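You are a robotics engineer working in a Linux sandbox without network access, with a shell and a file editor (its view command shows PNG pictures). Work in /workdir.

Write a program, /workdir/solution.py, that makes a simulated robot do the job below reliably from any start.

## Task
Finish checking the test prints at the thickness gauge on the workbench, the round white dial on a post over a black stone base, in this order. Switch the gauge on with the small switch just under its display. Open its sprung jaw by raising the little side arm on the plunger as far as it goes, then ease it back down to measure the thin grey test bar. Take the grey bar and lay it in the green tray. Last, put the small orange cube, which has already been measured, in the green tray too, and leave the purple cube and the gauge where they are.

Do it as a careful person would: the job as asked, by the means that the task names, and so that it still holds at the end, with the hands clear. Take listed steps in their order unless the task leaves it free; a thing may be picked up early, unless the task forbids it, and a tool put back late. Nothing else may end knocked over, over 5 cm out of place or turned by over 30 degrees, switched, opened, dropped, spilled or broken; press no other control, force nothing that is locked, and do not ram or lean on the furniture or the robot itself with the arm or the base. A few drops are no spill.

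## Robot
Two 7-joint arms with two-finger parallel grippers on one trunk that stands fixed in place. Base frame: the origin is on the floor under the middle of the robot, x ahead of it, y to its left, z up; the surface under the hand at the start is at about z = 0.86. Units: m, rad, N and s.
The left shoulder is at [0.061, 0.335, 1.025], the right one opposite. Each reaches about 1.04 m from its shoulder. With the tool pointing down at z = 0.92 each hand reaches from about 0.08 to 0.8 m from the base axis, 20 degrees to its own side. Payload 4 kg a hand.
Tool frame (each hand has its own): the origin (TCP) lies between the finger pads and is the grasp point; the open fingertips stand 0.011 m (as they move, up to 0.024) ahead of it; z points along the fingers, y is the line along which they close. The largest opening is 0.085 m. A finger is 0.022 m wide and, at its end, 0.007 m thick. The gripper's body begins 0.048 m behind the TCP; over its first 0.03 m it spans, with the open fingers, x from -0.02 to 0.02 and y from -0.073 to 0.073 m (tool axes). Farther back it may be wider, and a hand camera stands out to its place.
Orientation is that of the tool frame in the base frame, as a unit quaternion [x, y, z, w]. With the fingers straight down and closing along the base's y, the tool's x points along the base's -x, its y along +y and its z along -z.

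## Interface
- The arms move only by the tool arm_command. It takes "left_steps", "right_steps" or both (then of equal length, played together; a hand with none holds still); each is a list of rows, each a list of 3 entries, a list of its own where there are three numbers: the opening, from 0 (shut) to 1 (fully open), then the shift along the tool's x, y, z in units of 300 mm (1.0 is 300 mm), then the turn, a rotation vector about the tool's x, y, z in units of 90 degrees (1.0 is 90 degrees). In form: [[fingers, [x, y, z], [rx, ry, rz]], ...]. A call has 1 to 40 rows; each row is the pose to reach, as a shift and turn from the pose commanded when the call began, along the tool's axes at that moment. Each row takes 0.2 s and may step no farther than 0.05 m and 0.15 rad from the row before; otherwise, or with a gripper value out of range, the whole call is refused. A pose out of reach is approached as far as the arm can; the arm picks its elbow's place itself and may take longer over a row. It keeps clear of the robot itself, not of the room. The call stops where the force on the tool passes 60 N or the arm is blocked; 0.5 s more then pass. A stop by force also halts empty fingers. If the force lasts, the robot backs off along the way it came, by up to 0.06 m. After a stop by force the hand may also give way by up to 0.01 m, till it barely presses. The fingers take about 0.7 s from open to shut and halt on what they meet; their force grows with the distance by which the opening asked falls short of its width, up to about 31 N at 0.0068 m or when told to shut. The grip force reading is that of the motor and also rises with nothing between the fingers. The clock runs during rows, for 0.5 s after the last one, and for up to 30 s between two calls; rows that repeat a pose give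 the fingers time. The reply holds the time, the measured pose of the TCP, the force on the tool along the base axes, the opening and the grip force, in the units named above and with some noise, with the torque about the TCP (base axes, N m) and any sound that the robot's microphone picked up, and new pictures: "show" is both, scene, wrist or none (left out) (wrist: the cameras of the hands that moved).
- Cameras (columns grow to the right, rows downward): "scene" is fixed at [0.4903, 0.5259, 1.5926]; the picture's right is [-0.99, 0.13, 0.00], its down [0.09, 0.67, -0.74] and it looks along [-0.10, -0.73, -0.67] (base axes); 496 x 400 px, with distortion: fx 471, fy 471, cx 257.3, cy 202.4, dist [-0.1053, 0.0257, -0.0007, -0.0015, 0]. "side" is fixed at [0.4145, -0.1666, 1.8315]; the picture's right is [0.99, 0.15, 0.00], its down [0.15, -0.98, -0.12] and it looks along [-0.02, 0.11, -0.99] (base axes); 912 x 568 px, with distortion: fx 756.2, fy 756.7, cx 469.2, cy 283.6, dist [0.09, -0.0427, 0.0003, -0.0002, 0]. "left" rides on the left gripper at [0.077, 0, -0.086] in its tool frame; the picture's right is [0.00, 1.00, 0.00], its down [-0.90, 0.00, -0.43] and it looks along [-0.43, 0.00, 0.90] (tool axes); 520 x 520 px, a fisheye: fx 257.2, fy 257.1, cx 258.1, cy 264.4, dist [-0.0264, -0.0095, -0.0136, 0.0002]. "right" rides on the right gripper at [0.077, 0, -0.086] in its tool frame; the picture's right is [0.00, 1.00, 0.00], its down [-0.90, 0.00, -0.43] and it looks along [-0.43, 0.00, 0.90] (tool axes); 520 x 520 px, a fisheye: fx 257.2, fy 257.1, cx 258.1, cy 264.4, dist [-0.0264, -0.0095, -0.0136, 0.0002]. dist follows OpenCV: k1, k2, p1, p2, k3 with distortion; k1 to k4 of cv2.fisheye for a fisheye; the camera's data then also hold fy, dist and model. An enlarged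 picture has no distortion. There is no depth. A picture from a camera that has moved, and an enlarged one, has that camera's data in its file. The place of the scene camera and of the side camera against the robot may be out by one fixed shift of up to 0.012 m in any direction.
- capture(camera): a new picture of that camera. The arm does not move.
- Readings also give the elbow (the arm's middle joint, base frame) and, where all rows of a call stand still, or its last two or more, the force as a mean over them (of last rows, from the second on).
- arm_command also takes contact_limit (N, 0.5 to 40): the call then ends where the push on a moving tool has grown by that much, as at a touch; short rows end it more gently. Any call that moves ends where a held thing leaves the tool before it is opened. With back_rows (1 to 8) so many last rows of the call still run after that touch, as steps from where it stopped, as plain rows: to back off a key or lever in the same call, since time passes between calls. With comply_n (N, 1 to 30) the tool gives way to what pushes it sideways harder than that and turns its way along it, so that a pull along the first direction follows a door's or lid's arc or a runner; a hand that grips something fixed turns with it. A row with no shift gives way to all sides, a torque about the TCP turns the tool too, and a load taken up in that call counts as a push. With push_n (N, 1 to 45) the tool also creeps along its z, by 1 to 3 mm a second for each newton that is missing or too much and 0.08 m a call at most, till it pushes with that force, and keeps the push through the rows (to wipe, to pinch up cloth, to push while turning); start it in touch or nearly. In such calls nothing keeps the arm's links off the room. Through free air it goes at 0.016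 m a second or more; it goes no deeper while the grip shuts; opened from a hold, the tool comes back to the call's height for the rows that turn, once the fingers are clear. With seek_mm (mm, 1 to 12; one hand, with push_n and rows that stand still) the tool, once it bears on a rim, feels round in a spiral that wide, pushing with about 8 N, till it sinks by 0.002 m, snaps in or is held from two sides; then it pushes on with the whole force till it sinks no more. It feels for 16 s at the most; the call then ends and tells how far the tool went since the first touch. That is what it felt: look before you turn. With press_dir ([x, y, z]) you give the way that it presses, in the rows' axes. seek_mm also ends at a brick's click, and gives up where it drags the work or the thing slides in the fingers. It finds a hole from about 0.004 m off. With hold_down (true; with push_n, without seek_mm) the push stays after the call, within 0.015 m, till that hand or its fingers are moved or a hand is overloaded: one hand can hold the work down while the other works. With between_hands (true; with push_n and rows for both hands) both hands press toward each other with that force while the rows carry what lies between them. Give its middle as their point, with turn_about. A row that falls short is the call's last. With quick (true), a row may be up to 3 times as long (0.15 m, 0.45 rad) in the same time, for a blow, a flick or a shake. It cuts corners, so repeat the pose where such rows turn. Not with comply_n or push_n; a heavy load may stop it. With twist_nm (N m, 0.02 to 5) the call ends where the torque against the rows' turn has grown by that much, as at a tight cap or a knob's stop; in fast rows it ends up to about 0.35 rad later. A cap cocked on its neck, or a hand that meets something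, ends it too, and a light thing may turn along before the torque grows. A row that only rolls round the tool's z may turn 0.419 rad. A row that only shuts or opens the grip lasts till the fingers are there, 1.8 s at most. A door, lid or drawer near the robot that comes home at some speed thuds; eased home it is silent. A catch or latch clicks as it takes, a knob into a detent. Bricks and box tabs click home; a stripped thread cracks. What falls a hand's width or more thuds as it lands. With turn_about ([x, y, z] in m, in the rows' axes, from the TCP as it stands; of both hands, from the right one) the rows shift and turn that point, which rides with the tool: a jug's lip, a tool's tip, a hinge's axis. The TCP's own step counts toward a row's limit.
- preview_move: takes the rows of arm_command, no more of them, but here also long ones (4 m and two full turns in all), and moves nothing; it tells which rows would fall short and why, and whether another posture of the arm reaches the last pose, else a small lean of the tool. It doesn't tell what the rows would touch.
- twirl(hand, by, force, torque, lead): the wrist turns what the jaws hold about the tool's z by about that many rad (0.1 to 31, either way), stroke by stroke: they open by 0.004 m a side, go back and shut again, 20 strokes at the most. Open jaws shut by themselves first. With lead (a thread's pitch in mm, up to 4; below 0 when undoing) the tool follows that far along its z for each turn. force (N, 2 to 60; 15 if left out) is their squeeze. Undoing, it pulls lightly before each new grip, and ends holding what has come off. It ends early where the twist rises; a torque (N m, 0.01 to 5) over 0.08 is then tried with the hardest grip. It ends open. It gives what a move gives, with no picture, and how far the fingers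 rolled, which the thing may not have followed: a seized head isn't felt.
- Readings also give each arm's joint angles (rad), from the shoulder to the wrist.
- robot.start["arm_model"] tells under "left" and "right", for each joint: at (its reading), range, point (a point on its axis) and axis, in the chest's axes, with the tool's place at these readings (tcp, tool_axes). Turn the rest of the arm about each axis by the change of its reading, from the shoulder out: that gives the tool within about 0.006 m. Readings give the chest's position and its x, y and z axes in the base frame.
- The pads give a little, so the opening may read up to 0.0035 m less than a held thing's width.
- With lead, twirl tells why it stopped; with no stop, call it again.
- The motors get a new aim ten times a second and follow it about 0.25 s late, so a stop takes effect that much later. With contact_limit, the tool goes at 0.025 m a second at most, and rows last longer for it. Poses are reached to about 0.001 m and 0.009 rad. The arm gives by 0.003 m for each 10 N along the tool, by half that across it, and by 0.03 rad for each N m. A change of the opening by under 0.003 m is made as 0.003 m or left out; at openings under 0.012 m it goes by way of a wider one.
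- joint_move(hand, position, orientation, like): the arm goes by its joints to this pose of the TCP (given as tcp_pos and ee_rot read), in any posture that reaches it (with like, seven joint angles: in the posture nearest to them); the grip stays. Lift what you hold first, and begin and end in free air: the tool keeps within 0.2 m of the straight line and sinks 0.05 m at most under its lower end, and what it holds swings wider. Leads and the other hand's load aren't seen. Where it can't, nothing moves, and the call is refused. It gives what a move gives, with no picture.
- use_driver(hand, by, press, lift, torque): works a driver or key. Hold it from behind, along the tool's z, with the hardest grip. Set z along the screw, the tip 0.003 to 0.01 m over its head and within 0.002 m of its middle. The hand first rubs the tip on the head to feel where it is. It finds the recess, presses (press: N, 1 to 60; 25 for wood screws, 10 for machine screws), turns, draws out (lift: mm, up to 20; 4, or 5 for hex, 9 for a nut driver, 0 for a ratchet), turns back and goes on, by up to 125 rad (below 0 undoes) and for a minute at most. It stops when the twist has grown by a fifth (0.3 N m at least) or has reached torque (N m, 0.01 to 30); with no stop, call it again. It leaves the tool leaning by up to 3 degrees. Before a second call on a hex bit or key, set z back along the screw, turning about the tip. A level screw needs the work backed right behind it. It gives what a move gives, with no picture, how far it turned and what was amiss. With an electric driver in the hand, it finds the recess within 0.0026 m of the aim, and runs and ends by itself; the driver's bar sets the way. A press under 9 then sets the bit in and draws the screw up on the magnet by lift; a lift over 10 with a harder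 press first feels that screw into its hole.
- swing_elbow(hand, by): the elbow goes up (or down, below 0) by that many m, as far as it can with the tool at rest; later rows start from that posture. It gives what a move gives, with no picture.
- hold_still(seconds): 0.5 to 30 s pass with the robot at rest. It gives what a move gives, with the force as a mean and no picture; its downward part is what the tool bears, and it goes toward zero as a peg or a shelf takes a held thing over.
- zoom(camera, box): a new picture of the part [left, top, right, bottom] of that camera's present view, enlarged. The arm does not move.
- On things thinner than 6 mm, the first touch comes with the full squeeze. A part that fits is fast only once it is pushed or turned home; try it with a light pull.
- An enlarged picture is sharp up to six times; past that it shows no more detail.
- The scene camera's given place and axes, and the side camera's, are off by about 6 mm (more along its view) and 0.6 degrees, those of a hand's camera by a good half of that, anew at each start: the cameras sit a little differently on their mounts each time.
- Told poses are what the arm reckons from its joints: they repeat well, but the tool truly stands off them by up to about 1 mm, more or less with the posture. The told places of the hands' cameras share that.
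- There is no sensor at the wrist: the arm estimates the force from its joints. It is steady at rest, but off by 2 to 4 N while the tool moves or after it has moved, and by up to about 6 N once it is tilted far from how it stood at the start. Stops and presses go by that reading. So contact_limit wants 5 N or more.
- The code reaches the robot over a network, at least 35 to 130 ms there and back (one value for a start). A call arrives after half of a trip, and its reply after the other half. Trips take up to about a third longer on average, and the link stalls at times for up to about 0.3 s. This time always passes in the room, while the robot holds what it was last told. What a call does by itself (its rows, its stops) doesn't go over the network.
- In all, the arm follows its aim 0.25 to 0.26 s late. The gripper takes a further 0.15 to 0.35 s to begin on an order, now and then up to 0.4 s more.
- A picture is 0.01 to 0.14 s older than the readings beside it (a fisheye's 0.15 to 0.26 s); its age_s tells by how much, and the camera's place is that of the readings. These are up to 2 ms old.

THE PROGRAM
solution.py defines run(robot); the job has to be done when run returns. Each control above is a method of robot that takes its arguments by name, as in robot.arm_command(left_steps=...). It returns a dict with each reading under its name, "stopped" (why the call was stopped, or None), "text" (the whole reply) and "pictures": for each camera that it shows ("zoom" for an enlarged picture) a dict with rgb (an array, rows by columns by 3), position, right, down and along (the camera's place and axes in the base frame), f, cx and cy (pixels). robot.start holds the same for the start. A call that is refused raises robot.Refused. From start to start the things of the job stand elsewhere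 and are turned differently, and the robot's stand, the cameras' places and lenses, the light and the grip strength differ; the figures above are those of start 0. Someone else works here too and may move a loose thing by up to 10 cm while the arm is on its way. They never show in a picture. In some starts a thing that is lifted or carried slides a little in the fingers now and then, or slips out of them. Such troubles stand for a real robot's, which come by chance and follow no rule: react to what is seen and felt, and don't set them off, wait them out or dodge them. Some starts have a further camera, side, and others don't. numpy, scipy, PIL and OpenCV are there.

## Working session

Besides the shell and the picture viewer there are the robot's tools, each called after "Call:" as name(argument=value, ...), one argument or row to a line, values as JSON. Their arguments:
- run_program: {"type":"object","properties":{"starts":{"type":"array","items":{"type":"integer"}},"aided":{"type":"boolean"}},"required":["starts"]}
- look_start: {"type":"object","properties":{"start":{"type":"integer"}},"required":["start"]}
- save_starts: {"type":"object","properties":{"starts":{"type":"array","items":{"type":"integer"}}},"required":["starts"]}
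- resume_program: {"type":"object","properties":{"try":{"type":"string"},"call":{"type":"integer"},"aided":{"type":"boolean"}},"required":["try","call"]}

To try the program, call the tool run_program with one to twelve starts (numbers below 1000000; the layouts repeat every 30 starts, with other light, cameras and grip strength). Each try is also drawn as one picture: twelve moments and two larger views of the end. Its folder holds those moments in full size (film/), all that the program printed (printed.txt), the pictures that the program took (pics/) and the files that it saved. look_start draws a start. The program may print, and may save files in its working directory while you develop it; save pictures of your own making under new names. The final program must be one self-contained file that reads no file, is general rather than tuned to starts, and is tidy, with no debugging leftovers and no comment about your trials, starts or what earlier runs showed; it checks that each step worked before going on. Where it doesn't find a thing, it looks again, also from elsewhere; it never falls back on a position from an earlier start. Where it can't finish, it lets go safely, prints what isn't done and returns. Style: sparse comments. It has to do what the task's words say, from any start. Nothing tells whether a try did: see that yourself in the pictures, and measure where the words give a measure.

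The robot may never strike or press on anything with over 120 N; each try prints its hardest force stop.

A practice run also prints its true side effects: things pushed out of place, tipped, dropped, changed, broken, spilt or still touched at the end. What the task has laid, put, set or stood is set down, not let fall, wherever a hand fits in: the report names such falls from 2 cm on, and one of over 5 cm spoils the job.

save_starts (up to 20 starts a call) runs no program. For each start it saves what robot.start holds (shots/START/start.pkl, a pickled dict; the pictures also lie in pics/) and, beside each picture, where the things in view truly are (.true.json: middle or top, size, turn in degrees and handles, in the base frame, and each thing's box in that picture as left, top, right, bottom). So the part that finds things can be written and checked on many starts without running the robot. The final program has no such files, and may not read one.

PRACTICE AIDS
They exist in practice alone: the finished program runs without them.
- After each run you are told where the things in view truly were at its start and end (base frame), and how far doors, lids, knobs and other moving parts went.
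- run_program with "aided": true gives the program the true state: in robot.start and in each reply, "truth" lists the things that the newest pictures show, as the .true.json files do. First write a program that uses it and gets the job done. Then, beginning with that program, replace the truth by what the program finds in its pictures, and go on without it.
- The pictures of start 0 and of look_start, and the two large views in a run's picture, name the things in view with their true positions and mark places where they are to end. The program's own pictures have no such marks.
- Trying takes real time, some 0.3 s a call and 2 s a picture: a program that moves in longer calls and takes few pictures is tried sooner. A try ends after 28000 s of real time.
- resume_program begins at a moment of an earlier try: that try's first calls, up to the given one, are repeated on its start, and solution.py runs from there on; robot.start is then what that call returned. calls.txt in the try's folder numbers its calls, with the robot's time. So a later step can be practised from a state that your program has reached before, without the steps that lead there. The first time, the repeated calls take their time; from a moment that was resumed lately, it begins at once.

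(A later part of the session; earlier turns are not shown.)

```bash
cd /workdir; ls; wc -l main.py dev.py; sed -n 1,330p main.py
```

```text
aided.py
col.py
data.py
dev.py
devtumble.py
kin.py
lib.py
main.py
main_v1.py
mont.py
pics
runs
see.py
shots
show.py
solution.py
start0
summ.sh
t1.py
t2.py
t3.py
t4.py
t5.py
tab.py
tv.py
v.py
vv.py
  959 main.py
   95 dev.py
 1054 total
"""Switch the thickness gauge on, work its plunger, then lay the grey bar and the orange cube in the green tray."""
import itertools

import cv2
import numpy as np
from scipy.spatial.transform import Rotation as Rot

BENCH = 0.86
UP = np.array([0.0, 0.0, 1.0])
OPEN = 0.085
RANDOM = np.random.default_rng(0)
rad = np.radians
norm = np.linalg.norm


class Setback(Exception):
    """A step did not work."""


# ---------------------------------------------------------------- geometry

def ramp(value, zero, one):
    return np.clip((value - zero) / (one - zero), 0, 1)


def turned(yaw, pitch=0.0, roll=0.0):
    return Rot.from_euler('ZYX', [yaw, pitch, roll]).as_matrix()


def hanging(yaw, tilt=0.0):
    """Fingers down and leaning forward by tilt, camera on the near side."""
    return turned(yaw, np.pi - tilt)


def level(yaw, dip):
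    """Fingers forward and dipping a little, camera on top."""
    return Rot.from_euler('ZYZ', [yaw, np.pi / 2 + dip, np.pi]).as_matrix()


def densely(start, way, step, angle):
    poses = []
    for (p0, r0), (p1, r1) in zip([start] + way, way):
        turn = Rot.from_matrix(r0.T @ r1).as_rotvec()
        count = int(max(norm(p1 - p0) / step, norm(turn) / angle)) + 1
        poses += [(p0 + (p1 - p0) * s, r0 @ Rot.from_rotvec(turn * s).as_matrix())
                  for s in np.arange(1, count + 1) / count]
    return poses


class Box:
    def __init__(self, centre, size, rot=np.eye(3)):
        self.centre, self.size, self.rot = np.array(centre, float), np.array(size, float), rot

    @classmethod
    def span(cls, x, y, z):
        ends = np.array([x, y, z])
        return cls(ends.mean(1), abs(ends[:, 1] - ends[:, 0]))

    def placed(self, pos, rot):
        return Box(pos + rot @ self.centre, self.size, rot @ self.rot)

    def local(self, points):
        return (points - self.centre) @ self.rot

    def extent(self, direction):
        return abs(direction @ self.rot) @ self.size / 2

    def normals(self):
        return [*self.rot.T, *-self.rot.T]

    def over(self, point):
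        return (abs(self.local(point)) < self.size / 2)[:2].all()

    def distance(self, points):
        out = abs(self.local(points)) - self.size / 2
        return norm(np.maximum(out, 0), axis=-1) + np.minimum(out.max(-1), 0)

    def blocks(self, eye, rays, margin):
        start, way = self.local(eye), rays @ self.rot + 1e-9
        half = self.size / 2 + margin
        a, b = (-half - start) / way, (half - start) / way
        return np.maximum(np.minimum(a, b).max(-1), 0) < np.maximum(a, b).min(-1)

    def skin(self):
        step = 0.008 if self.size.min() < 0.03 else 0.018
        grid = np.array(list(itertools.product(*[np.linspace(-1, 1, int(s / step) + 2) for s in self.size])))
        return self.centre + (grid[abs(grid).max(1) == 1] * self.size / 2) @ self.rot.T


# ---------------------------------------------------------------- shapes

class Kind:
    """A thing to look for: boxes of one colour. Its pose is (x, y, z, yaw, pitch, roll)."""

    def __init__(self, name, colour, *parts, combine=np.mean):
        self.name, self.colour, self.parts, self.size, self.combine = name, colour, parts, parts[0].size, combine

    def at(self, pose):
        return self.parts[0].placed(pose[:3], turned(*pose[3:]))


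BAR = Kind('grey bar', 'grey', Box([0, 0, 0], [0.1, 0.024, 0.012]))
# In deep shade only the cube's top shows its colour.
CUBE = Kind('orange cube', 'orange', Box([0, 0, 0], [0.025] * 3), Box([0, 0, 0.0125], [0.025, 0.025, 0.0001]),
            combine=np.max)
TRAY = Kind('green tray', 'green', Box([0, 0, 0], [0.24, 0.18, 0.05]))
TRAY_FLOOR = BENCH + 0.003
TRAY_WALLS = [wall for s in (1, -1) for wall in (Box([s * 0.117, 0, 0], [0.006, 0.18, 0.05]),
                                                 Box([0, s * 0.087, 0], [0.24, 0.006, 0.05]))]

# The gauge's frame has its origin on the bench under the plunger; the dial faces -x.
STONE = Box.span((-0.055, 0.104), (-0.059, 0.059), (0, 0.035))
DISPLAY = Box.span((-0.0165, -0.015), (-0.0245, 0.0245), (0.189, 0.2068))
GAUGE = Kind('thickness gauge', 'dark', STONE, DISPLAY)
SIDE_ARM_REST, SIDE_ARM_TOP = 0.102, 0.1375
GAUGE_SOLIDS = [
    Box.span((-0.055, 0.105), (-0.06, 0.06), (0, 0.025)),  # the stone, low enough to let fingertips near its top
    Box.span((-0.007, 0.007), (-0.007, 0.007), (0.035, 0.155)),  # plunger
    Box.span((-0.005, 0.005), (-0.07, 0), (0.088, 0.112)),  # side arm
    Box.span((-0.017, 0.016), (-0.034, 0.034), (0.152, 0.22)),  # dial
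    Box.span((-0.042, -0.015), (-0.009, 0.009), (0.165, 0.187)),  # switch
    Box.span((0.016, 0.1), (-0.015, 0.015), (0.035, 0.24)),  # post
    Box.span((-0.045, 0.3), (0.13, 0.9), (0, 0.5)),  # the equipment on either side
    Box.span((-0.045, 0.3), (-0.9, -0.13), (0, 0.5)),
    Box.span((-0.7, 0.3), (-0.9, -0.445), (0, 1)),  # the wall at the bench's end
]

PADS = Kind('finger pads', 'plain',
            *[Box.span((-0.011, 0.011), (0.0426 * s, 0.0496 * s), (-0.0265, 0.011)) for s in (1, -1)])
WRIST = [Box.span((0.03, 0.1), (-0.025, 0.025), (-0.12, -0.085)),
         Box.span((-0.055, -0.03), (-0.025, 0.025), (-0.122, -0.085)),
         Box.span((-0.045, 0.077), (-0.045, 0.045), (-0.165, -0.144)),
         Box.span((-0.04, 0.04), (-0.04, 0.04), (-0.33, -0.2))]


def fingertip(gap):
    return 0.024 - 0.013 * (gap / OPEN) ** 2


def gripper(gap):
    tip, pad = fingertip(gap), gap / 2
    boxes = [Box.span((-0.034, 0.034), (-0.04, 0.04), (-0.2, -0.063))]
    for s in (1, -1):
        boxes += [Box.span((-0.011, 0.011), (s * pad, s * (pad + 0.008)), (tip - 0.036, tip)),
                  Box.span((-0.013, 0.013), (s * pad, s * (pad + 0.015)), (tip - 0.04, tip - 0.012)),
                  Box.span((-0.018, 0.018), (s * max(pad - 0.008, 0), s * (pad + 0.027)), (-0.06, tip - 0.04)),
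                  Box.span((-0.02, 0.02), (s * 0.025, s * (0.062 + gap / 8)), (-0.1, -0.048))]
    return boxes


def hand_points(gap, *held):
    return np.vstack([box.skin() for box in gripper(gap) + WRIST + list(held)])


# ---------------------------------------------------------------- seeing

# The twelve edges of a box: the axis along each, and the normals of the two faces that meet in it.
EDGES = list(itertools.product(range(3), (-1, 1), (-1, 1)))
EDGE_WAY = np.array([np.eye(3)[k] for k, _, _ in EDGES])
EDGE_FACES = np.array([[s * np.eye(3)[k - 2], t * np.eye(3)[k - 1]] for k, s, t in EDGES])


class View:
    """A hand camera's picture, with its colours taken relative to the bench's wood."""

    def __init__(self, pic, offset, hidden_by, wood=None):
        self.eye = np.array(pic['position']) + offset
        self.axes = np.array([pic['right'], pic['down'], pic['along']])
        self.focal = np.array([pic['f'], pic.get('fy', pic['f'])])
        self.middle = np.array([pic['cx'], pic['cy']])
        self.lens = pic['dist'] if pic.get('model') == 'fisheye' else None
        rows, cols = self.shape = pic['rgb'].shape[:2]
        grid = np.dstack(np.meshgrid(np.arange(1.5, cols, 4), np.arange(1.5, rows, 4)))
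        self.rays = self.ray(grid)
        self.known = ~self.covered(hidden_by, 0.003)
        if self.lens is not None:
            self.known &= self.full(norm(grid - self.middle, axis=2) < 0.485 * rows)
        rgb = cv2.GaussianBlur(np.asarray(pic['rgb'], np.float32), (0, 0), 0.7) + 6
        tone = np.log(np.dstack([rgb[..., 0] / rgb[..., 1], rgb[..., 2] / rgb[..., 1], rgb.mean(2)]))
        self.wood = self.wood_tone(tone) if wood is None else wood
        red, blue, light = (tone - self.wood).transpose(2, 0, 1)
        shade = np.minimum(light, 0)
        green = ramp(red, -0.5, -0.8) * ramp(blue, 0.3, 0.1)
        grey = (ramp(blue - red - 0.15 * shade, 0.21, 0.33) * ramp(light, -0.95, -0.6)
                * ramp(red, -0.48, -0.36) * ramp(red, 0.08, 0.0) * ramp(blue, 0.65, 0.5))
        maps = {
            'light': light,
            'green': green,
            'grey': grey,
            'orange': ramp(red + 0.2 * shade, 0.11, 0.21) * ramp(blue + 0.15 * red, 0.03, -0.03),
            'dark': ramp(light - 0.5 * np.clip(blue - red, 0, 0.5), -0.7, -1.2),
            'plain': np.maximum(grey, ramp(light, -0.4, -0.9)) * (1 - green),
            'wood': (abs(red + 0.15 * shade) < 0.17) & (abs(blue - 0.1 * shade) < 0.18) & (light > -1.1),
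        }
        self.maps = {name: np.where(self.known, m, np.nan).astype(np.float32) for name, m in maps.items()}

    def wood_tone(self, tone):
        ground = self.on_plane(self.rays, BENCH)
        bench = self.full((abs(ground[..., 0] - 0.5) < 0.3) & (abs(ground[..., 1]) < 0.6)) & self.known
        woody = bench & (abs(tone[..., 0] - 0.26) < 0.24) & (abs(tone[..., 1] + 0.37) < 0.27) & (tone[..., 2] > 3.7)
        return np.median(tone[woody if woody.sum() > 500 else self.known], axis=0)

    def bend(self, angle):
        return angle * np.polyval([*self.lens[::-1], 1], angle ** 2)

    def project(self, points):
        cam = (points - self.eye) @ self.axes.T
        if self.lens is None:
            flat = cam[..., :2] / np.maximum(cam[..., 2:], 1e-6)
        else:
            off = norm(cam[..., :2], axis=-1, keepdims=True) + 1e-9
            flat = cam[..., :2] / off * self.bend(np.minimum(np.arctan2(off, cam[..., 2:]), 1.3))
        return flat * self.focal + self.middle

    def ray(self, pixels):
        flat = (pixels - self.middle) / self.focal
        if self.lens is not None:
            off = norm(flat, axis=-1, keepdims=True) + 1e-9
            angles = np.linspace(0, 1.3, 80)
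            flat = flat / off * np.tan(np.interp(off, self.bend(angles), angles))
        return np.concatenate([flat, np.ones_like(flat[..., :1])], -1) @ self.axes

    def on_plane(self, rays, z):
        return self.eye + rays * (z - self.eye[2]) / np.minimum(rays[..., 2:], -1e-6)

    def full(self, coarse):
        return cv2.resize(coarse.astype(np.float32), self.shape[::-1]) > 0.5

    def covered(self, boxes, margin):
        mask = np.zeros(self.rays.shape[:2], bool)
        for box in boxes:
            mask |= box.blocks(self.eye, self.rays, margin)
        return self.full(mask)

    def sample(self, name, points):
        pixels = self.project(points).astype(np.float32)
        values = cv2.remap(self.maps[name], pixels.reshape(-1, pixels.shape[-2], 2), None, cv2.INTER_LINEAR,
                           borderValue=np.nan)
        return values.reshape(pixels.shape[:-1])

    def outline(self, colour, size, centres, rots, reach):
        """For each pose of a box: the share of its outline where the colour ends, and the share that is in sight."""
        half = size / 2
        eye = np.einsum('nij,ni->nj', rots, self.eye - centres)
        facing = np.einsum('nk,efk->nef', eye, EDGE_FACES) > abs(EDGE_FACES) @ half
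        pose, edge = np.nonzero(facing[..., 0] != facing[..., 1])
        middle, way = EDGE_FACES.sum(1)[edge] * half, EDGE_WAY[edge] * half
        normal = np.cross(way, middle - eye[pose])
        length = norm(normal, axis=1)
        normal *= (np.sign((normal * middle).sum(1)) / length)[:, None]
        middle, way, normal = (np.einsum('nij,nj->ni', rots[pose], v)[:, None] for v in (middle, way, normal))
        points = centres[pose][:, None] + middle + way * np.linspace(-0.9, 0.9, 10)[:, None]
        blur = 2.6 * norm(eye, axis=1)[pose, None, None] / self.focal[0]
        offset = normal * np.maximum(reach, blur) * np.tile([0.4, 1.0], 5)[:, None]
        step = self.sample(colour, points - offset) - self.sample(colour, points + offset)
        total = np.bincount(pose, length, len(centres)) + 1e-12
        return [np.bincount(pose, length * part.mean(1), len(centres)) / total
                for part in (np.nan_to_num(step), np.isfinite(step))]

    def face(self, cube, towards):
        """A straightened picture of the cube's face on that side, or None if it is out of sight."""
        normal, across, _ = sorted(cube.normals(), key=lambda one: -one @ towards)[:3]
        sight = self.eye - cube.centre - normal * cube.size[0] / 2
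        if normal @ sight > 0.2 * norm(sight):
            u, v = np.meshgrid(*[np.linspace(-1, 1, 26)] * 2)
            points = normal + u[..., None] * across + v[..., None] * np.cross(normal, across)
            return np.nan_to_num(self.sample('light', cube.centre + points * cube.size[0] / 2))

    def mark_free(self, tray, known_things):
        """Map how far each pixel is from anything that stands on the bench or lies in the tray."""
        free = (self.maps['wood'] > 0.5) | (self.maps['green'] > 0.3) & self.covered([tray], 0.004)
        free |= self.covered(known_things, 0.004) & self.known
        free = cv2.morphologyEx(free.astype(np.uint8), cv2.MORPH_CLOSE, np.ones((3, 3), np.uint8))
        self.maps['room'] = cv2.distanceTransform(free, cv2.DIST_L2, 5)

    def room(self, points):
        return np.nan_to_num(self.sample('room', points)) * norm(points - self.eye, axis=1) / self.focal[0]


def match(views, kind, poses, reach):
    if len(poses) > 4000:
        return np.hstack([match(views, kind, some, reach) for some in np.array_split(poses, 2)])
    rots = Rot.from_euler('ZYX', poses[:, 3:]).as_matrix()
    return kind.combine([np.mean([view.outline(kind.colour, part.size, poses[:, :3] + rots @ part.centre, rots, reach)
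                                  for view in views], axis=0) for part in kind.parts], axis=0)


def fit(views, kind, pose, spread, finest=0.001, tries=1500):
    """Search round a pose, ever more narrowly, for the outline that fits best; gives the pose and its quality."""
    spread = np.array(spread, float)
    poses = pose + spread * RANDOM.uniform(-1, 1, (tries, 6))
    for reach in np.geomspace(max(min(kind.size[1] / 3, spread[0]), finest), finest, 16):
        best = poses[np.argsort(-match(views, kind, poses, reach)[0])[:16]]
        spread = spread * 0.76
        moves = spread * RANDOM.normal(size=(160, 6)) * RANDOM.uniform(0.05, 0.5, (160, 1))
        poses = np.vstack([best, np.repeat(best, 10, 0) + moves])
    fits, seen = match(views, kind, best[:1], max(finest, 0.0025, kind.size[1] / 30))[:, 0]
    return best[0], float(fits / max(seen, 0.4))


def alike(face, mark):
    return max(cv2.matchTemplate(face, np.rot90(mark[4:-4, 4:-4], k).copy(), cv2.TM_CCOEFF_NORMED).max()
               for k in range(4)) > 0.75


def search(views, kind, heights, near=(0.5, 0.0), within=0.62, turn=np.pi / 2):
    """Try the outline wherever the kind's colour shows; gives distinct (pose, quality), the best first."""
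    points = [np.empty((0, 3))]
    for view in views:
        rows, cols = np.nonzero(view.maps[kind.colour] > 0.6)
        if len(rows):
            pick = RANDOM.integers(len(rows), size=60000)
            points.append(view.on_plane(view.ray(np.c_[cols[pick], rows[pick]]),
                                        BENCH + RANDOM.uniform(*heights, (len(pick), 1))))
    points = np.vstack(points)
    points = points[(norm(points[:, :2] - near[:2], axis=1) < within) & (abs(points[:, 0] - 0.52) < 0.38)]
    points = RANDOM.permutation(points)[:12000]
    if not len(points):
        return []
    poses = np.c_[points - kind.parts[0].centre, RANDOM.uniform(-turn, turn, len(points)), np.zeros((len(points), 2))]
    reach = min(kind.size[1] / 4, 0.015)
    poses = poses[np.argsort(-match(views, kind, poses, reach)[0])]
    loose = float(heights[1] > heights[0])
    spread = [2 * reach, 2 * reach, 0.012 * loose, 0.3, 0.4 * loose, 0.3 * loose]
    found = []
    while len(poses) and len(found) < 5:
        found.append(fit(views, kind, poses[0], spread, 0.003, 300))
        poses = poses[norm(poses[:, :2] - poses[0, :2], axis=1) > 0.02 + 0.3 * kind.size[0]]
    return sorted(found, key=lambda one: -one[1])
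```

```bash
cd /workdir; sed -n 331,680p main.py
```

```text
# ---------------------------------------------------------------- the arms

class Arm:
    """One arm. A stance is (position, yaw, tilt) of the hanging hand; a way is a list of (position, rotation)."""

    def __init__(self, robot, hand):
        self.robot, self.hand = robot, hand
        self.side = 1 if hand == 'left' else -1
        self.shoulder = np.array([0.061, 0.335 * self.side, 1.025])
        self.grip, self.held = 1.0, None
        self.mount, self.mount_quality = np.zeros(3), 0.42
        self.read(robot.start)

    def read(self, reply):
        self.pos = np.array(reply[self.hand + '_tcp_pos'])
        self.rot = Rot.from_quat(reply[self.hand + '_ee_rot']).as_matrix()
        self.force = np.array(reply[self.hand + '_wrist_force'])
        self.gap = reply[self.hand + '_finger_gap']
        self.stopped = reply.get('stopped')

    def row(self, pos, rot):
        turn = Rot.from_matrix(self.rot.T @ rot).as_rotvec()
        return [self.grip, (self.rot.T @ (pos - self.pos) / 0.3).tolist(), (turn / (np.pi / 2)).tolist()]

    def command(self, rows, **limits):
        self.read(self.robot.arm_command(**{self.hand + '_steps': rows}, **limits))
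        if self.held is not None and self.gap < 0.006:
            self.held = None
            raise Setback('it slipped out of the fingers')

    def attempt(self, way, step=0.035, rest=0, **limits):
        """Follow a way; tells whether the hand got to its end."""
        poses = densely((self.pos, self.rot), way, step, 0.12) + way[-1:] * rest
        while poses:
            rows = []
            while poses and len(rows) < 40 and Rot.from_matrix(self.rot.T @ poses[0][1]).magnitude() < 2.8:
                rows.append(self.row(*poses.pop(0)))
            if not rows:
                return False
            self.command(rows, **limits)
            if self.stopped:
                return False
        pos, rot = way[-1]
        return norm(self.pos - pos) < 0.008 and Rot.from_matrix(self.rot.T @ rot).magnitude() < 0.08

    def follow(self, way, **how):
        if not self.attempt(way, **how):
            raise Setback(f'the {self.hand} hand did not get through ({self.stopped or "out of reach"})')

    def shift(self, by, **how):
        return self.attempt([(self.pos + by, self.rot)], **how)

    def fingers(self, gap):
        self.grip, self.held = min(gap / OPEN, 1.0), None
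        self.command([[self.grip, [0, 0, 0], [0, 0, 0]]] * 3)

    def repose(self, pos, rot, like):
        """Go to a pose by the joints; tells whether there was a way."""
        try:
            self.read(self.robot.joint_move(hand=self.hand, position=pos.tolist(), like=like,
                                            orientation=Rot.from_matrix(rot).as_quat().tolist()))
        except self.robot.Refused:
            return False
        return norm(self.pos - pos) < 0.01

    def reaches(self, way):
        rows = [self.row(*pose) for pose in way]
        return len(rows) <= 40 and 'every row' in self.robot.preview_move(**{self.hand + '_steps': rows})['text']

    def azimuth(self, pos):
        return np.arctan2(pos[1] - self.shoulder[1], pos[0] - self.shoulder[0])

    def wound(self, pos, yaw):
        """The hand's turn outward from the line of the arm; the last joint can't carry it across that line."""
        return (self.side * (yaw - self.azimuth(pos)) + 0.1) % (2 * np.pi) - 0.1

    def stance(self, pos, wound, tilt):
        return np.array(pos), self.azimuth(pos) + self.side * wound, tilt

    def now(self):
        return self.pos, np.arctan2(-self.rot[0, 1], self.rot[1, 1]), np.arctan2(-self.rot[2, 0], -self.rot[2, 2])

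    def strain(self, pos, yaw, tilt):
        """How awkward a stance is for this arm; infinite where it can't be taken."""
        wrist = pos - 0.31 * hanging(yaw, tilt)[:, 2] - self.shoulder
        wound = self.wound(pos, yaw)
        if not (0.3 < norm(wrist) < 0.72 and wrist[0] > 0.08 and rad(15) < wound < rad(340)):
            return np.inf
        return (0.3 * ramp(norm(wrist), 0.62, 0.72) + 0.3 * ramp(norm(wrist[:2]), 0.25, 0.1)
                + 0.2 * ramp(wound, rad(28), rad(15)) + 0.05 * wound)

    def route(self, start, goal, lag=1.0):
        """The way between two stances; with lag above 1 the turn comes before the travel, below 1 after it."""
        (p0, yaw0, tilt0), (p1, yaw1, tilt1) = start, goal
        w0, w1 = self.wound(p0, yaw0), self.wound(p1, yaw1)
        count = int(max(abs(w1 - w0) / 0.6, norm(p1 - p0) / 0.12)) + 1
        stances = [self.stance(p0 + (p1 - p0) * s ** lag, w0 + (w1 - w0) * s, tilt0 + (tilt1 - tilt0) * s)
                   for s in np.arange(1, count + 1) / count]
        return [(pos, hanging(yaw, tilt)) for pos, yaw, tilt in stances]

    def shape(self):
        return [box.placed(self.pos, self.rot) for box in gripper(self.gap) + ([self.held] if self.held else [])]

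    def look(self):
        return View(self.robot.capture(camera=self.hand)['pictures'][self.hand], self.rot @ self.mount, self.shape())

    def zoom(self, view, point, radius, hidden_by=None):
        half = int(np.clip(radius / norm(point - view.eye) * view.focal[0], 44, 150))
        u, v = (int(c) for c in np.clip(view.project(point), half, np.array(view.shape[::-1]) - half - 1))
        pic = self.robot.zoom(camera=self.hand, box=[u - half, v - half, u + half, v + half])['pictures']['zoom']
        return View(pic, self.rot @ self.mount, self.shape() if hidden_by is None else hidden_by, view.wood)

    def calibrate(self):
        """Find how the camera sits on its mount from where it sees the open finger pads."""
        view = self.zoom(self.look(), self.pos, 0.06, hidden_by=[])
        true = np.r_[self.pos, Rot.from_matrix(self.rot).as_euler('ZYX')]
        seen, quality = fit([view], PADS, true, [0.016, 0.016, 0.016, 0, 0, 0], 0.0008, 3000)
        if quality > self.mount_quality:
            self.mount, self.mount_quality = self.mount + (true - seen)[:3] @ self.rot, quality
        return self.mount_quality > 0.5


# ---------------------------------------------------------------- the job

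class Grasp:
    """A way to hold a thing, in a frame that has x along the thing and z up from it.

    With a tumble it is laid down with its x raised by that angle, so that it settles on another face.
    """

    def __init__(self, thing, axis, along, lean, tumble):
        self.yaw, self.slope = np.arctan2(axis[1], axis[0]), np.arcsin(axis[2])
        self.along, self.lean, self.tumble = along, lean, tumble
        frame = turned(self.yaw, -self.slope)
        self.width, self.depth = 2 * thing.extent(frame[:, 1]), thing.extent(frame[:, 2])
        self.opening = self.width + 0.018
        sink = (self.depth - 0.002 - 0.011 * abs(np.sin(lean))) / np.cos(lean)
        self.offset = np.array([along, 0, 0]) + (sink - fingertip(self.width)) * hanging(0, lean)[:, 2]
        self.stance = thing.centre + frame @ self.offset, self.yaw, self.slope + lean
        self.pos, self.rot = self.stance[0], hanging(*self.stance[1:])
        self.held = thing.placed(-self.pos @ self.rot, self.rot.T)

    def back(self, distance):
        return (self.pos - distance * self.rot[:, 2], *self.stance[1:])

    def laid(self, spot, yaw):
        height = self.depth * (np.cos(self.tumble) + abs(np.sin(self.tumble)))
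        return spot + turned(yaw, -self.tumble) @ self.offset + height * UP, yaw, self.lean + self.tumble


class Job:
    LOOKOUTS = [((0.36, 0.18, 1.22), 15), ((0.44, 0.3, 1.2), 10), ((0.47, 0.14, 1.16), 5)]
    PARKED = (0.26, 0.37, 1.22)
    GAUGE_LOOKOUTS = [(0.48, -0.07, 1.13), (0.52, 0.03, 1.15), (0.54, -0.16, 1.15)]
    HOVER, CARRY = 0.07, 0.08

    def __init__(self, robot):
        self.left, self.right = self.arms = Arm(robot, 'left'), Arm(robot, 'right')
        self.gauge = self.tray = self.reading = self.top_mark = None
        self.views, self.close_views = [], []

    # ---- moving about

    def at_gauge(self, x, y, z):
        return np.r_[self.gauge[:2], BENCH] + turned(self.gauge[3]) @ [x, y, z]

    def from_gauge(self, points):
        return (points - self.at_gauge(0, 0, 0)) @ turned(self.gauge[3])

    def clearance(self, points, way):
        """The least room that points of the tool frame have at these poses."""
        points = np.vstack([pos + points @ rot.T for pos, rot in way])
        solids = [box.placed(self.at_gauge(0, 0, 0), turned(self.gauge[3])) for box in GAUGE_SOLIDS]
        solids += [wall.placed(self.tray[:3], turned(self.tray[3])) for wall in TRAY_WALLS]
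        room = min(points[:, 2].min() - BENCH + 0.012, *(box.distance(points).min() for box in solids))
        low = points[points[:, 2] < BENCH + 0.036][:30000]
        if len(low):
            room = min(room, np.max([view.room(low) for view in self.views], axis=0).min())
        return room

    def mark_free(self, *things):
        for view in self.views:
            view.mark_free(TRAY.at(self.tray), [GAUGE.at(self.gauge), *things])

    def clear_route(self, arm, start, goal, points):
        for lag in (1, 3, 0.35):
            way = arm.route(start, goal, lag)
            if self.clearance(points, densely((start[0], hanging(*start[1:])), way, 0.03, 0.25)) > 0.005:
                return way

    def withdraw(self, arm, pos, tilt):
        """Back out and up from the work, then go to a high place on the arm's own side."""
        if arm.pos[2] < BENCH + 0.14:
            back = arm.pos - arm.rot[:, 2] * min(BENCH + 0.15 - arm.pos[2], self.HOVER)
            arm.attempt([(back, arm.rot), (np.r_[back[:2], BENCH + 0.15], arm.rot)], step=0.025)
        goal = arm.stance(np.multiply(pos, [1, arm.side, 1]), rad(30), rad(tilt))
        if norm(arm.pos - goal[0]) > 0.01 or Rot.from_matrix(arm.rot.T @ hanging(*goal[1:])).magnitude() > 0.1:
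            arm.attempt(arm.route(arm.now(), goal, 0.6))
        if arm.held is None and arm.grip < 1:
            arm.fingers(OPEN)

    def clear_for(self, arm):
        self.withdraw(self.right if arm is self.left else self.left, self.PARKED, 0)

    def let_go(self):
        for arm in self.arms:
            if arm.held is not None:
                arm.held = None
                arm.shift(UP * (BENCH + 0.02 - arm.pos[2]), step=0.003, contact_limit=6)
            if arm.grip == 0 and arm.rot[2, 2] < -0.5:
                arm.fingers(0.045)

    # ---- the gauge

    def get_ready(self):
        for arm in self.arms:
            self.withdraw(arm, self.LOOKOUTS[0][0], 0)
        for arm, y in (self.left, 0.18), (self.right, -0.02):
            for wound in (110, 75, 140, 40):
                arm.follow(arm.route(arm.now(), arm.stance([0.38, y, 1.1], rad(wound), 0)))
                if arm.calibrate():
                    break
            self.withdraw(arm, self.PARKED if arm is self.left else self.LOOKOUTS[0][0], 0)
        self.flip_wrist(to_level=True)

    def flip_wrist(self, to_level):
        """Bring the right hand from hanging to level, or back."""
        arm = self.right
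        for tilt, dip in (20, 10), (32, 20), (10, 25):
            down = np.array([0.38, -0.17, 1.2]), hanging(0, rad(tilt)), [0.5, 0, 0, 1.5, 0.2, 1.5, 2.5]
            ahead = np.array([0.54, -0.13, 1.15]), level(rad(20), rad(dip)), [0.5, 0.1, 0, 2.2, -0.2, -0.7, 0.2]
            start, goal = (down, ahead) if to_level else (ahead, down)
            arm.follow([start[:2]])
            arm.repose(*start)
            if arm.repose(*goal):
                return
        raise Setback('the right arm could not change its posture')

    def leave_gauge(self):
        arm = self.right
        if arm.rot[2, 2] > -0.5:
            arm.shift(np.array([min(0.56 - arm.pos[0], 0), 0, 0]), step=0.015)
            self.flip_wrist(to_level=False)

    def find_gauge(self):
        arm = self.right
        for pos in self.GAUGE_LOOKOUTS:
            arm.attempt([(np.array(pos), level(0, rad(20)))])
            view = arm.look()
            for pose, _ in search([view], GAUGE, (STONE.centre[2],) * 2, turn=0.5)[:3]:
                close = arm.zoom(view, pose[:3] + [0, 0, 0.11], 0.14)
                pose, quality = fit([close], GAUGE, pose, [0.02, 0.02, 0.006, 0.15, 0, 0])
                if quality > 0.42:
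                    self.gauge = pose
                    return
        raise Setback('the gauge was not found')

    def face_gauge(self):
        """Stand before the gauge, measure where it is, and give a straightened picture of its display."""
        arm = self.right
        for _ in range(3):
            if self.gauge is None:
                self.find_gauge()
            arm.follow([(self.at_gauge(-0.14, 0, 0.17), level(self.gauge[3], rad(15)))])
            arm.fingers(OPEN)
            view = arm.look()
            pose, quality = fit([arm.zoom(view, self.at_gauge(-0.03, 0, 0.115), 0.11)], GAUGE, self.gauge,
                                [0.015, 0.015, 0.006, 0.1, 0, 0])
            self.gauge = pose if quality > 0.42 else None
            if self.gauge is not None:
                y, z = np.meshgrid(np.linspace(0.0195, -0.0195, 100), np.linspace(0.2022, 0.193, 24))
                points = pose[:3] + np.dstack([np.full_like(y, -0.0155), y, z]) @ turned(pose[3]).T
                return np.nan_to_num(arm.zoom(view, points[12, 50], 0.04).sample('light', points))
        raise Setback('the gauge was not found')

    def poke(self, *points):
        """Poses that put the upper edge of the shut fingertips at these points of the gauge's frame."""
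        rot = level(self.gauge[3], rad(15))
        return [(self.at_gauge(*point) - rot @ [0.011, 0, fingertip(0)], rot) for point in points]

    def switch_on(self):
        arm = self.right
        for depth in (-0.029, -0.026, -0.033, None):
            self.reading = self.face_gauge()
            if np.ptp(np.percentile(self.reading, [15, 85])) > 0.42:
                return
            if depth is None:
                raise Setback('the display stays blank')
            arm.fingers(0)
            arm.follow(self.poke((-0.07, 0, 0.145)), step=0.02)
            if arm.attempt(self.poke((depth, 0, 0.145)), step=0.004, contact_limit=10):
                arm.attempt(self.poke((depth, 0, 0.17)), step=0.002, contact_limit=20)
            arm.follow(self.poke((-0.036, 0, min(0.16, arm.pos[2] - BENCH)), (-0.1, 0, 0.16)), step=0.015)

    def raise_side_arm(self, x, y):
        """Lift until the hand stalls against a growing force; tells whether that stop was felt."""
        arm = self.right
        if not arm.attempt(self.poke((x, y, SIDE_ARM_TOP - 0.006)), step=0.002, rest=3, contact_limit=20):
            return False
        spring = arm.force[2]
        for _ in range(16):
            height = arm.pos[2]
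            arm.shift(UP * 0.001, step=0.0004, rest=3)
            if spring - arm.force[2] > 2.8 and arm.pos[2] - height < 0.0005:
                return True
        return False

    def measure(self):
        arm, x, y, under = self.right, 0.012, -0.04, SIDE_ARM_REST - 0.014
        for _ in range(3):
            arm.fingers(0)
            arm.follow(self.poke((-0.05, y, under)), step=0.025)
            topped = (arm.attempt(self.poke((x, y, under)), step=0.005, contact_limit=10)
                      and self.raise_side_arm(x, y))
            arm.shift(UP * (self.poke((x, y, under))[0][0][2] - arm.pos[2]), step=0.002, rest=5)
            arm.follow(self.poke((-0.07, y, under)), step=0.015)
            digits = self.reading[3:-3, 4:50]
            same = cv2.matchTemplate(self.face_gauge()[:, :54], digits, cv2.TM_CCOEFF_NORMED).max()
            if topped and same > 0.7:
                return
        raise Setback('the plunger did not come back onto the bar' if topped else 'no top stop was felt')

    # ---- finding the prints

    def survey(self, first=0):
        """Look down on the bench with both hands and find the tray."""
        for k in range(first, first + len(self.LOOKOUTS)):
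            for arm in sorted(self.arms, key=lambda one: one.side * one.pos[1]):
                self.withdraw(arm, *self.LOOKOUTS[k % len(self.LOOKOUTS)])
            self.views = [arm.look() for arm in self.arms]
            found = search(self.views, TRAY, (TRAY.size[2] / 2,) * 2)
            if found and found[0][1] > 0.45:
                self.tray = found[0][0]
                self.mark_free()
                return
        raise Setback('the green tray was not found')

    def support(self, point):
        if GAUGE.at(self.gauge).over(point):
            return BENCH + STONE.size[2]
        return TRAY_FLOOR if TRAY.at(self.tray).over(point) else BENCH

    def refine(self, views, kind, pose):
        """The best pose near a rough one: lying flat if that fits about as well, else leaning on something."""
        free, quality = fit(views, kind, pose, [0.014, 0.014, 0.014, 0.3, 0.35, 0.5])
        options = [(quality - 0.1, quality, free)]
        for roll in (0, np.pi / 2) if kind is BAR else (0,):
            flat, quality = fit(views, kind, np.r_[free[:4], 0, roll], [0.01, 0.01, 0.01, 0.8 if kind is CUBE else 0.1, 0, 0])
            resting = self.support(flat[:3]) + kind.at(flat).extent(UP)
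```

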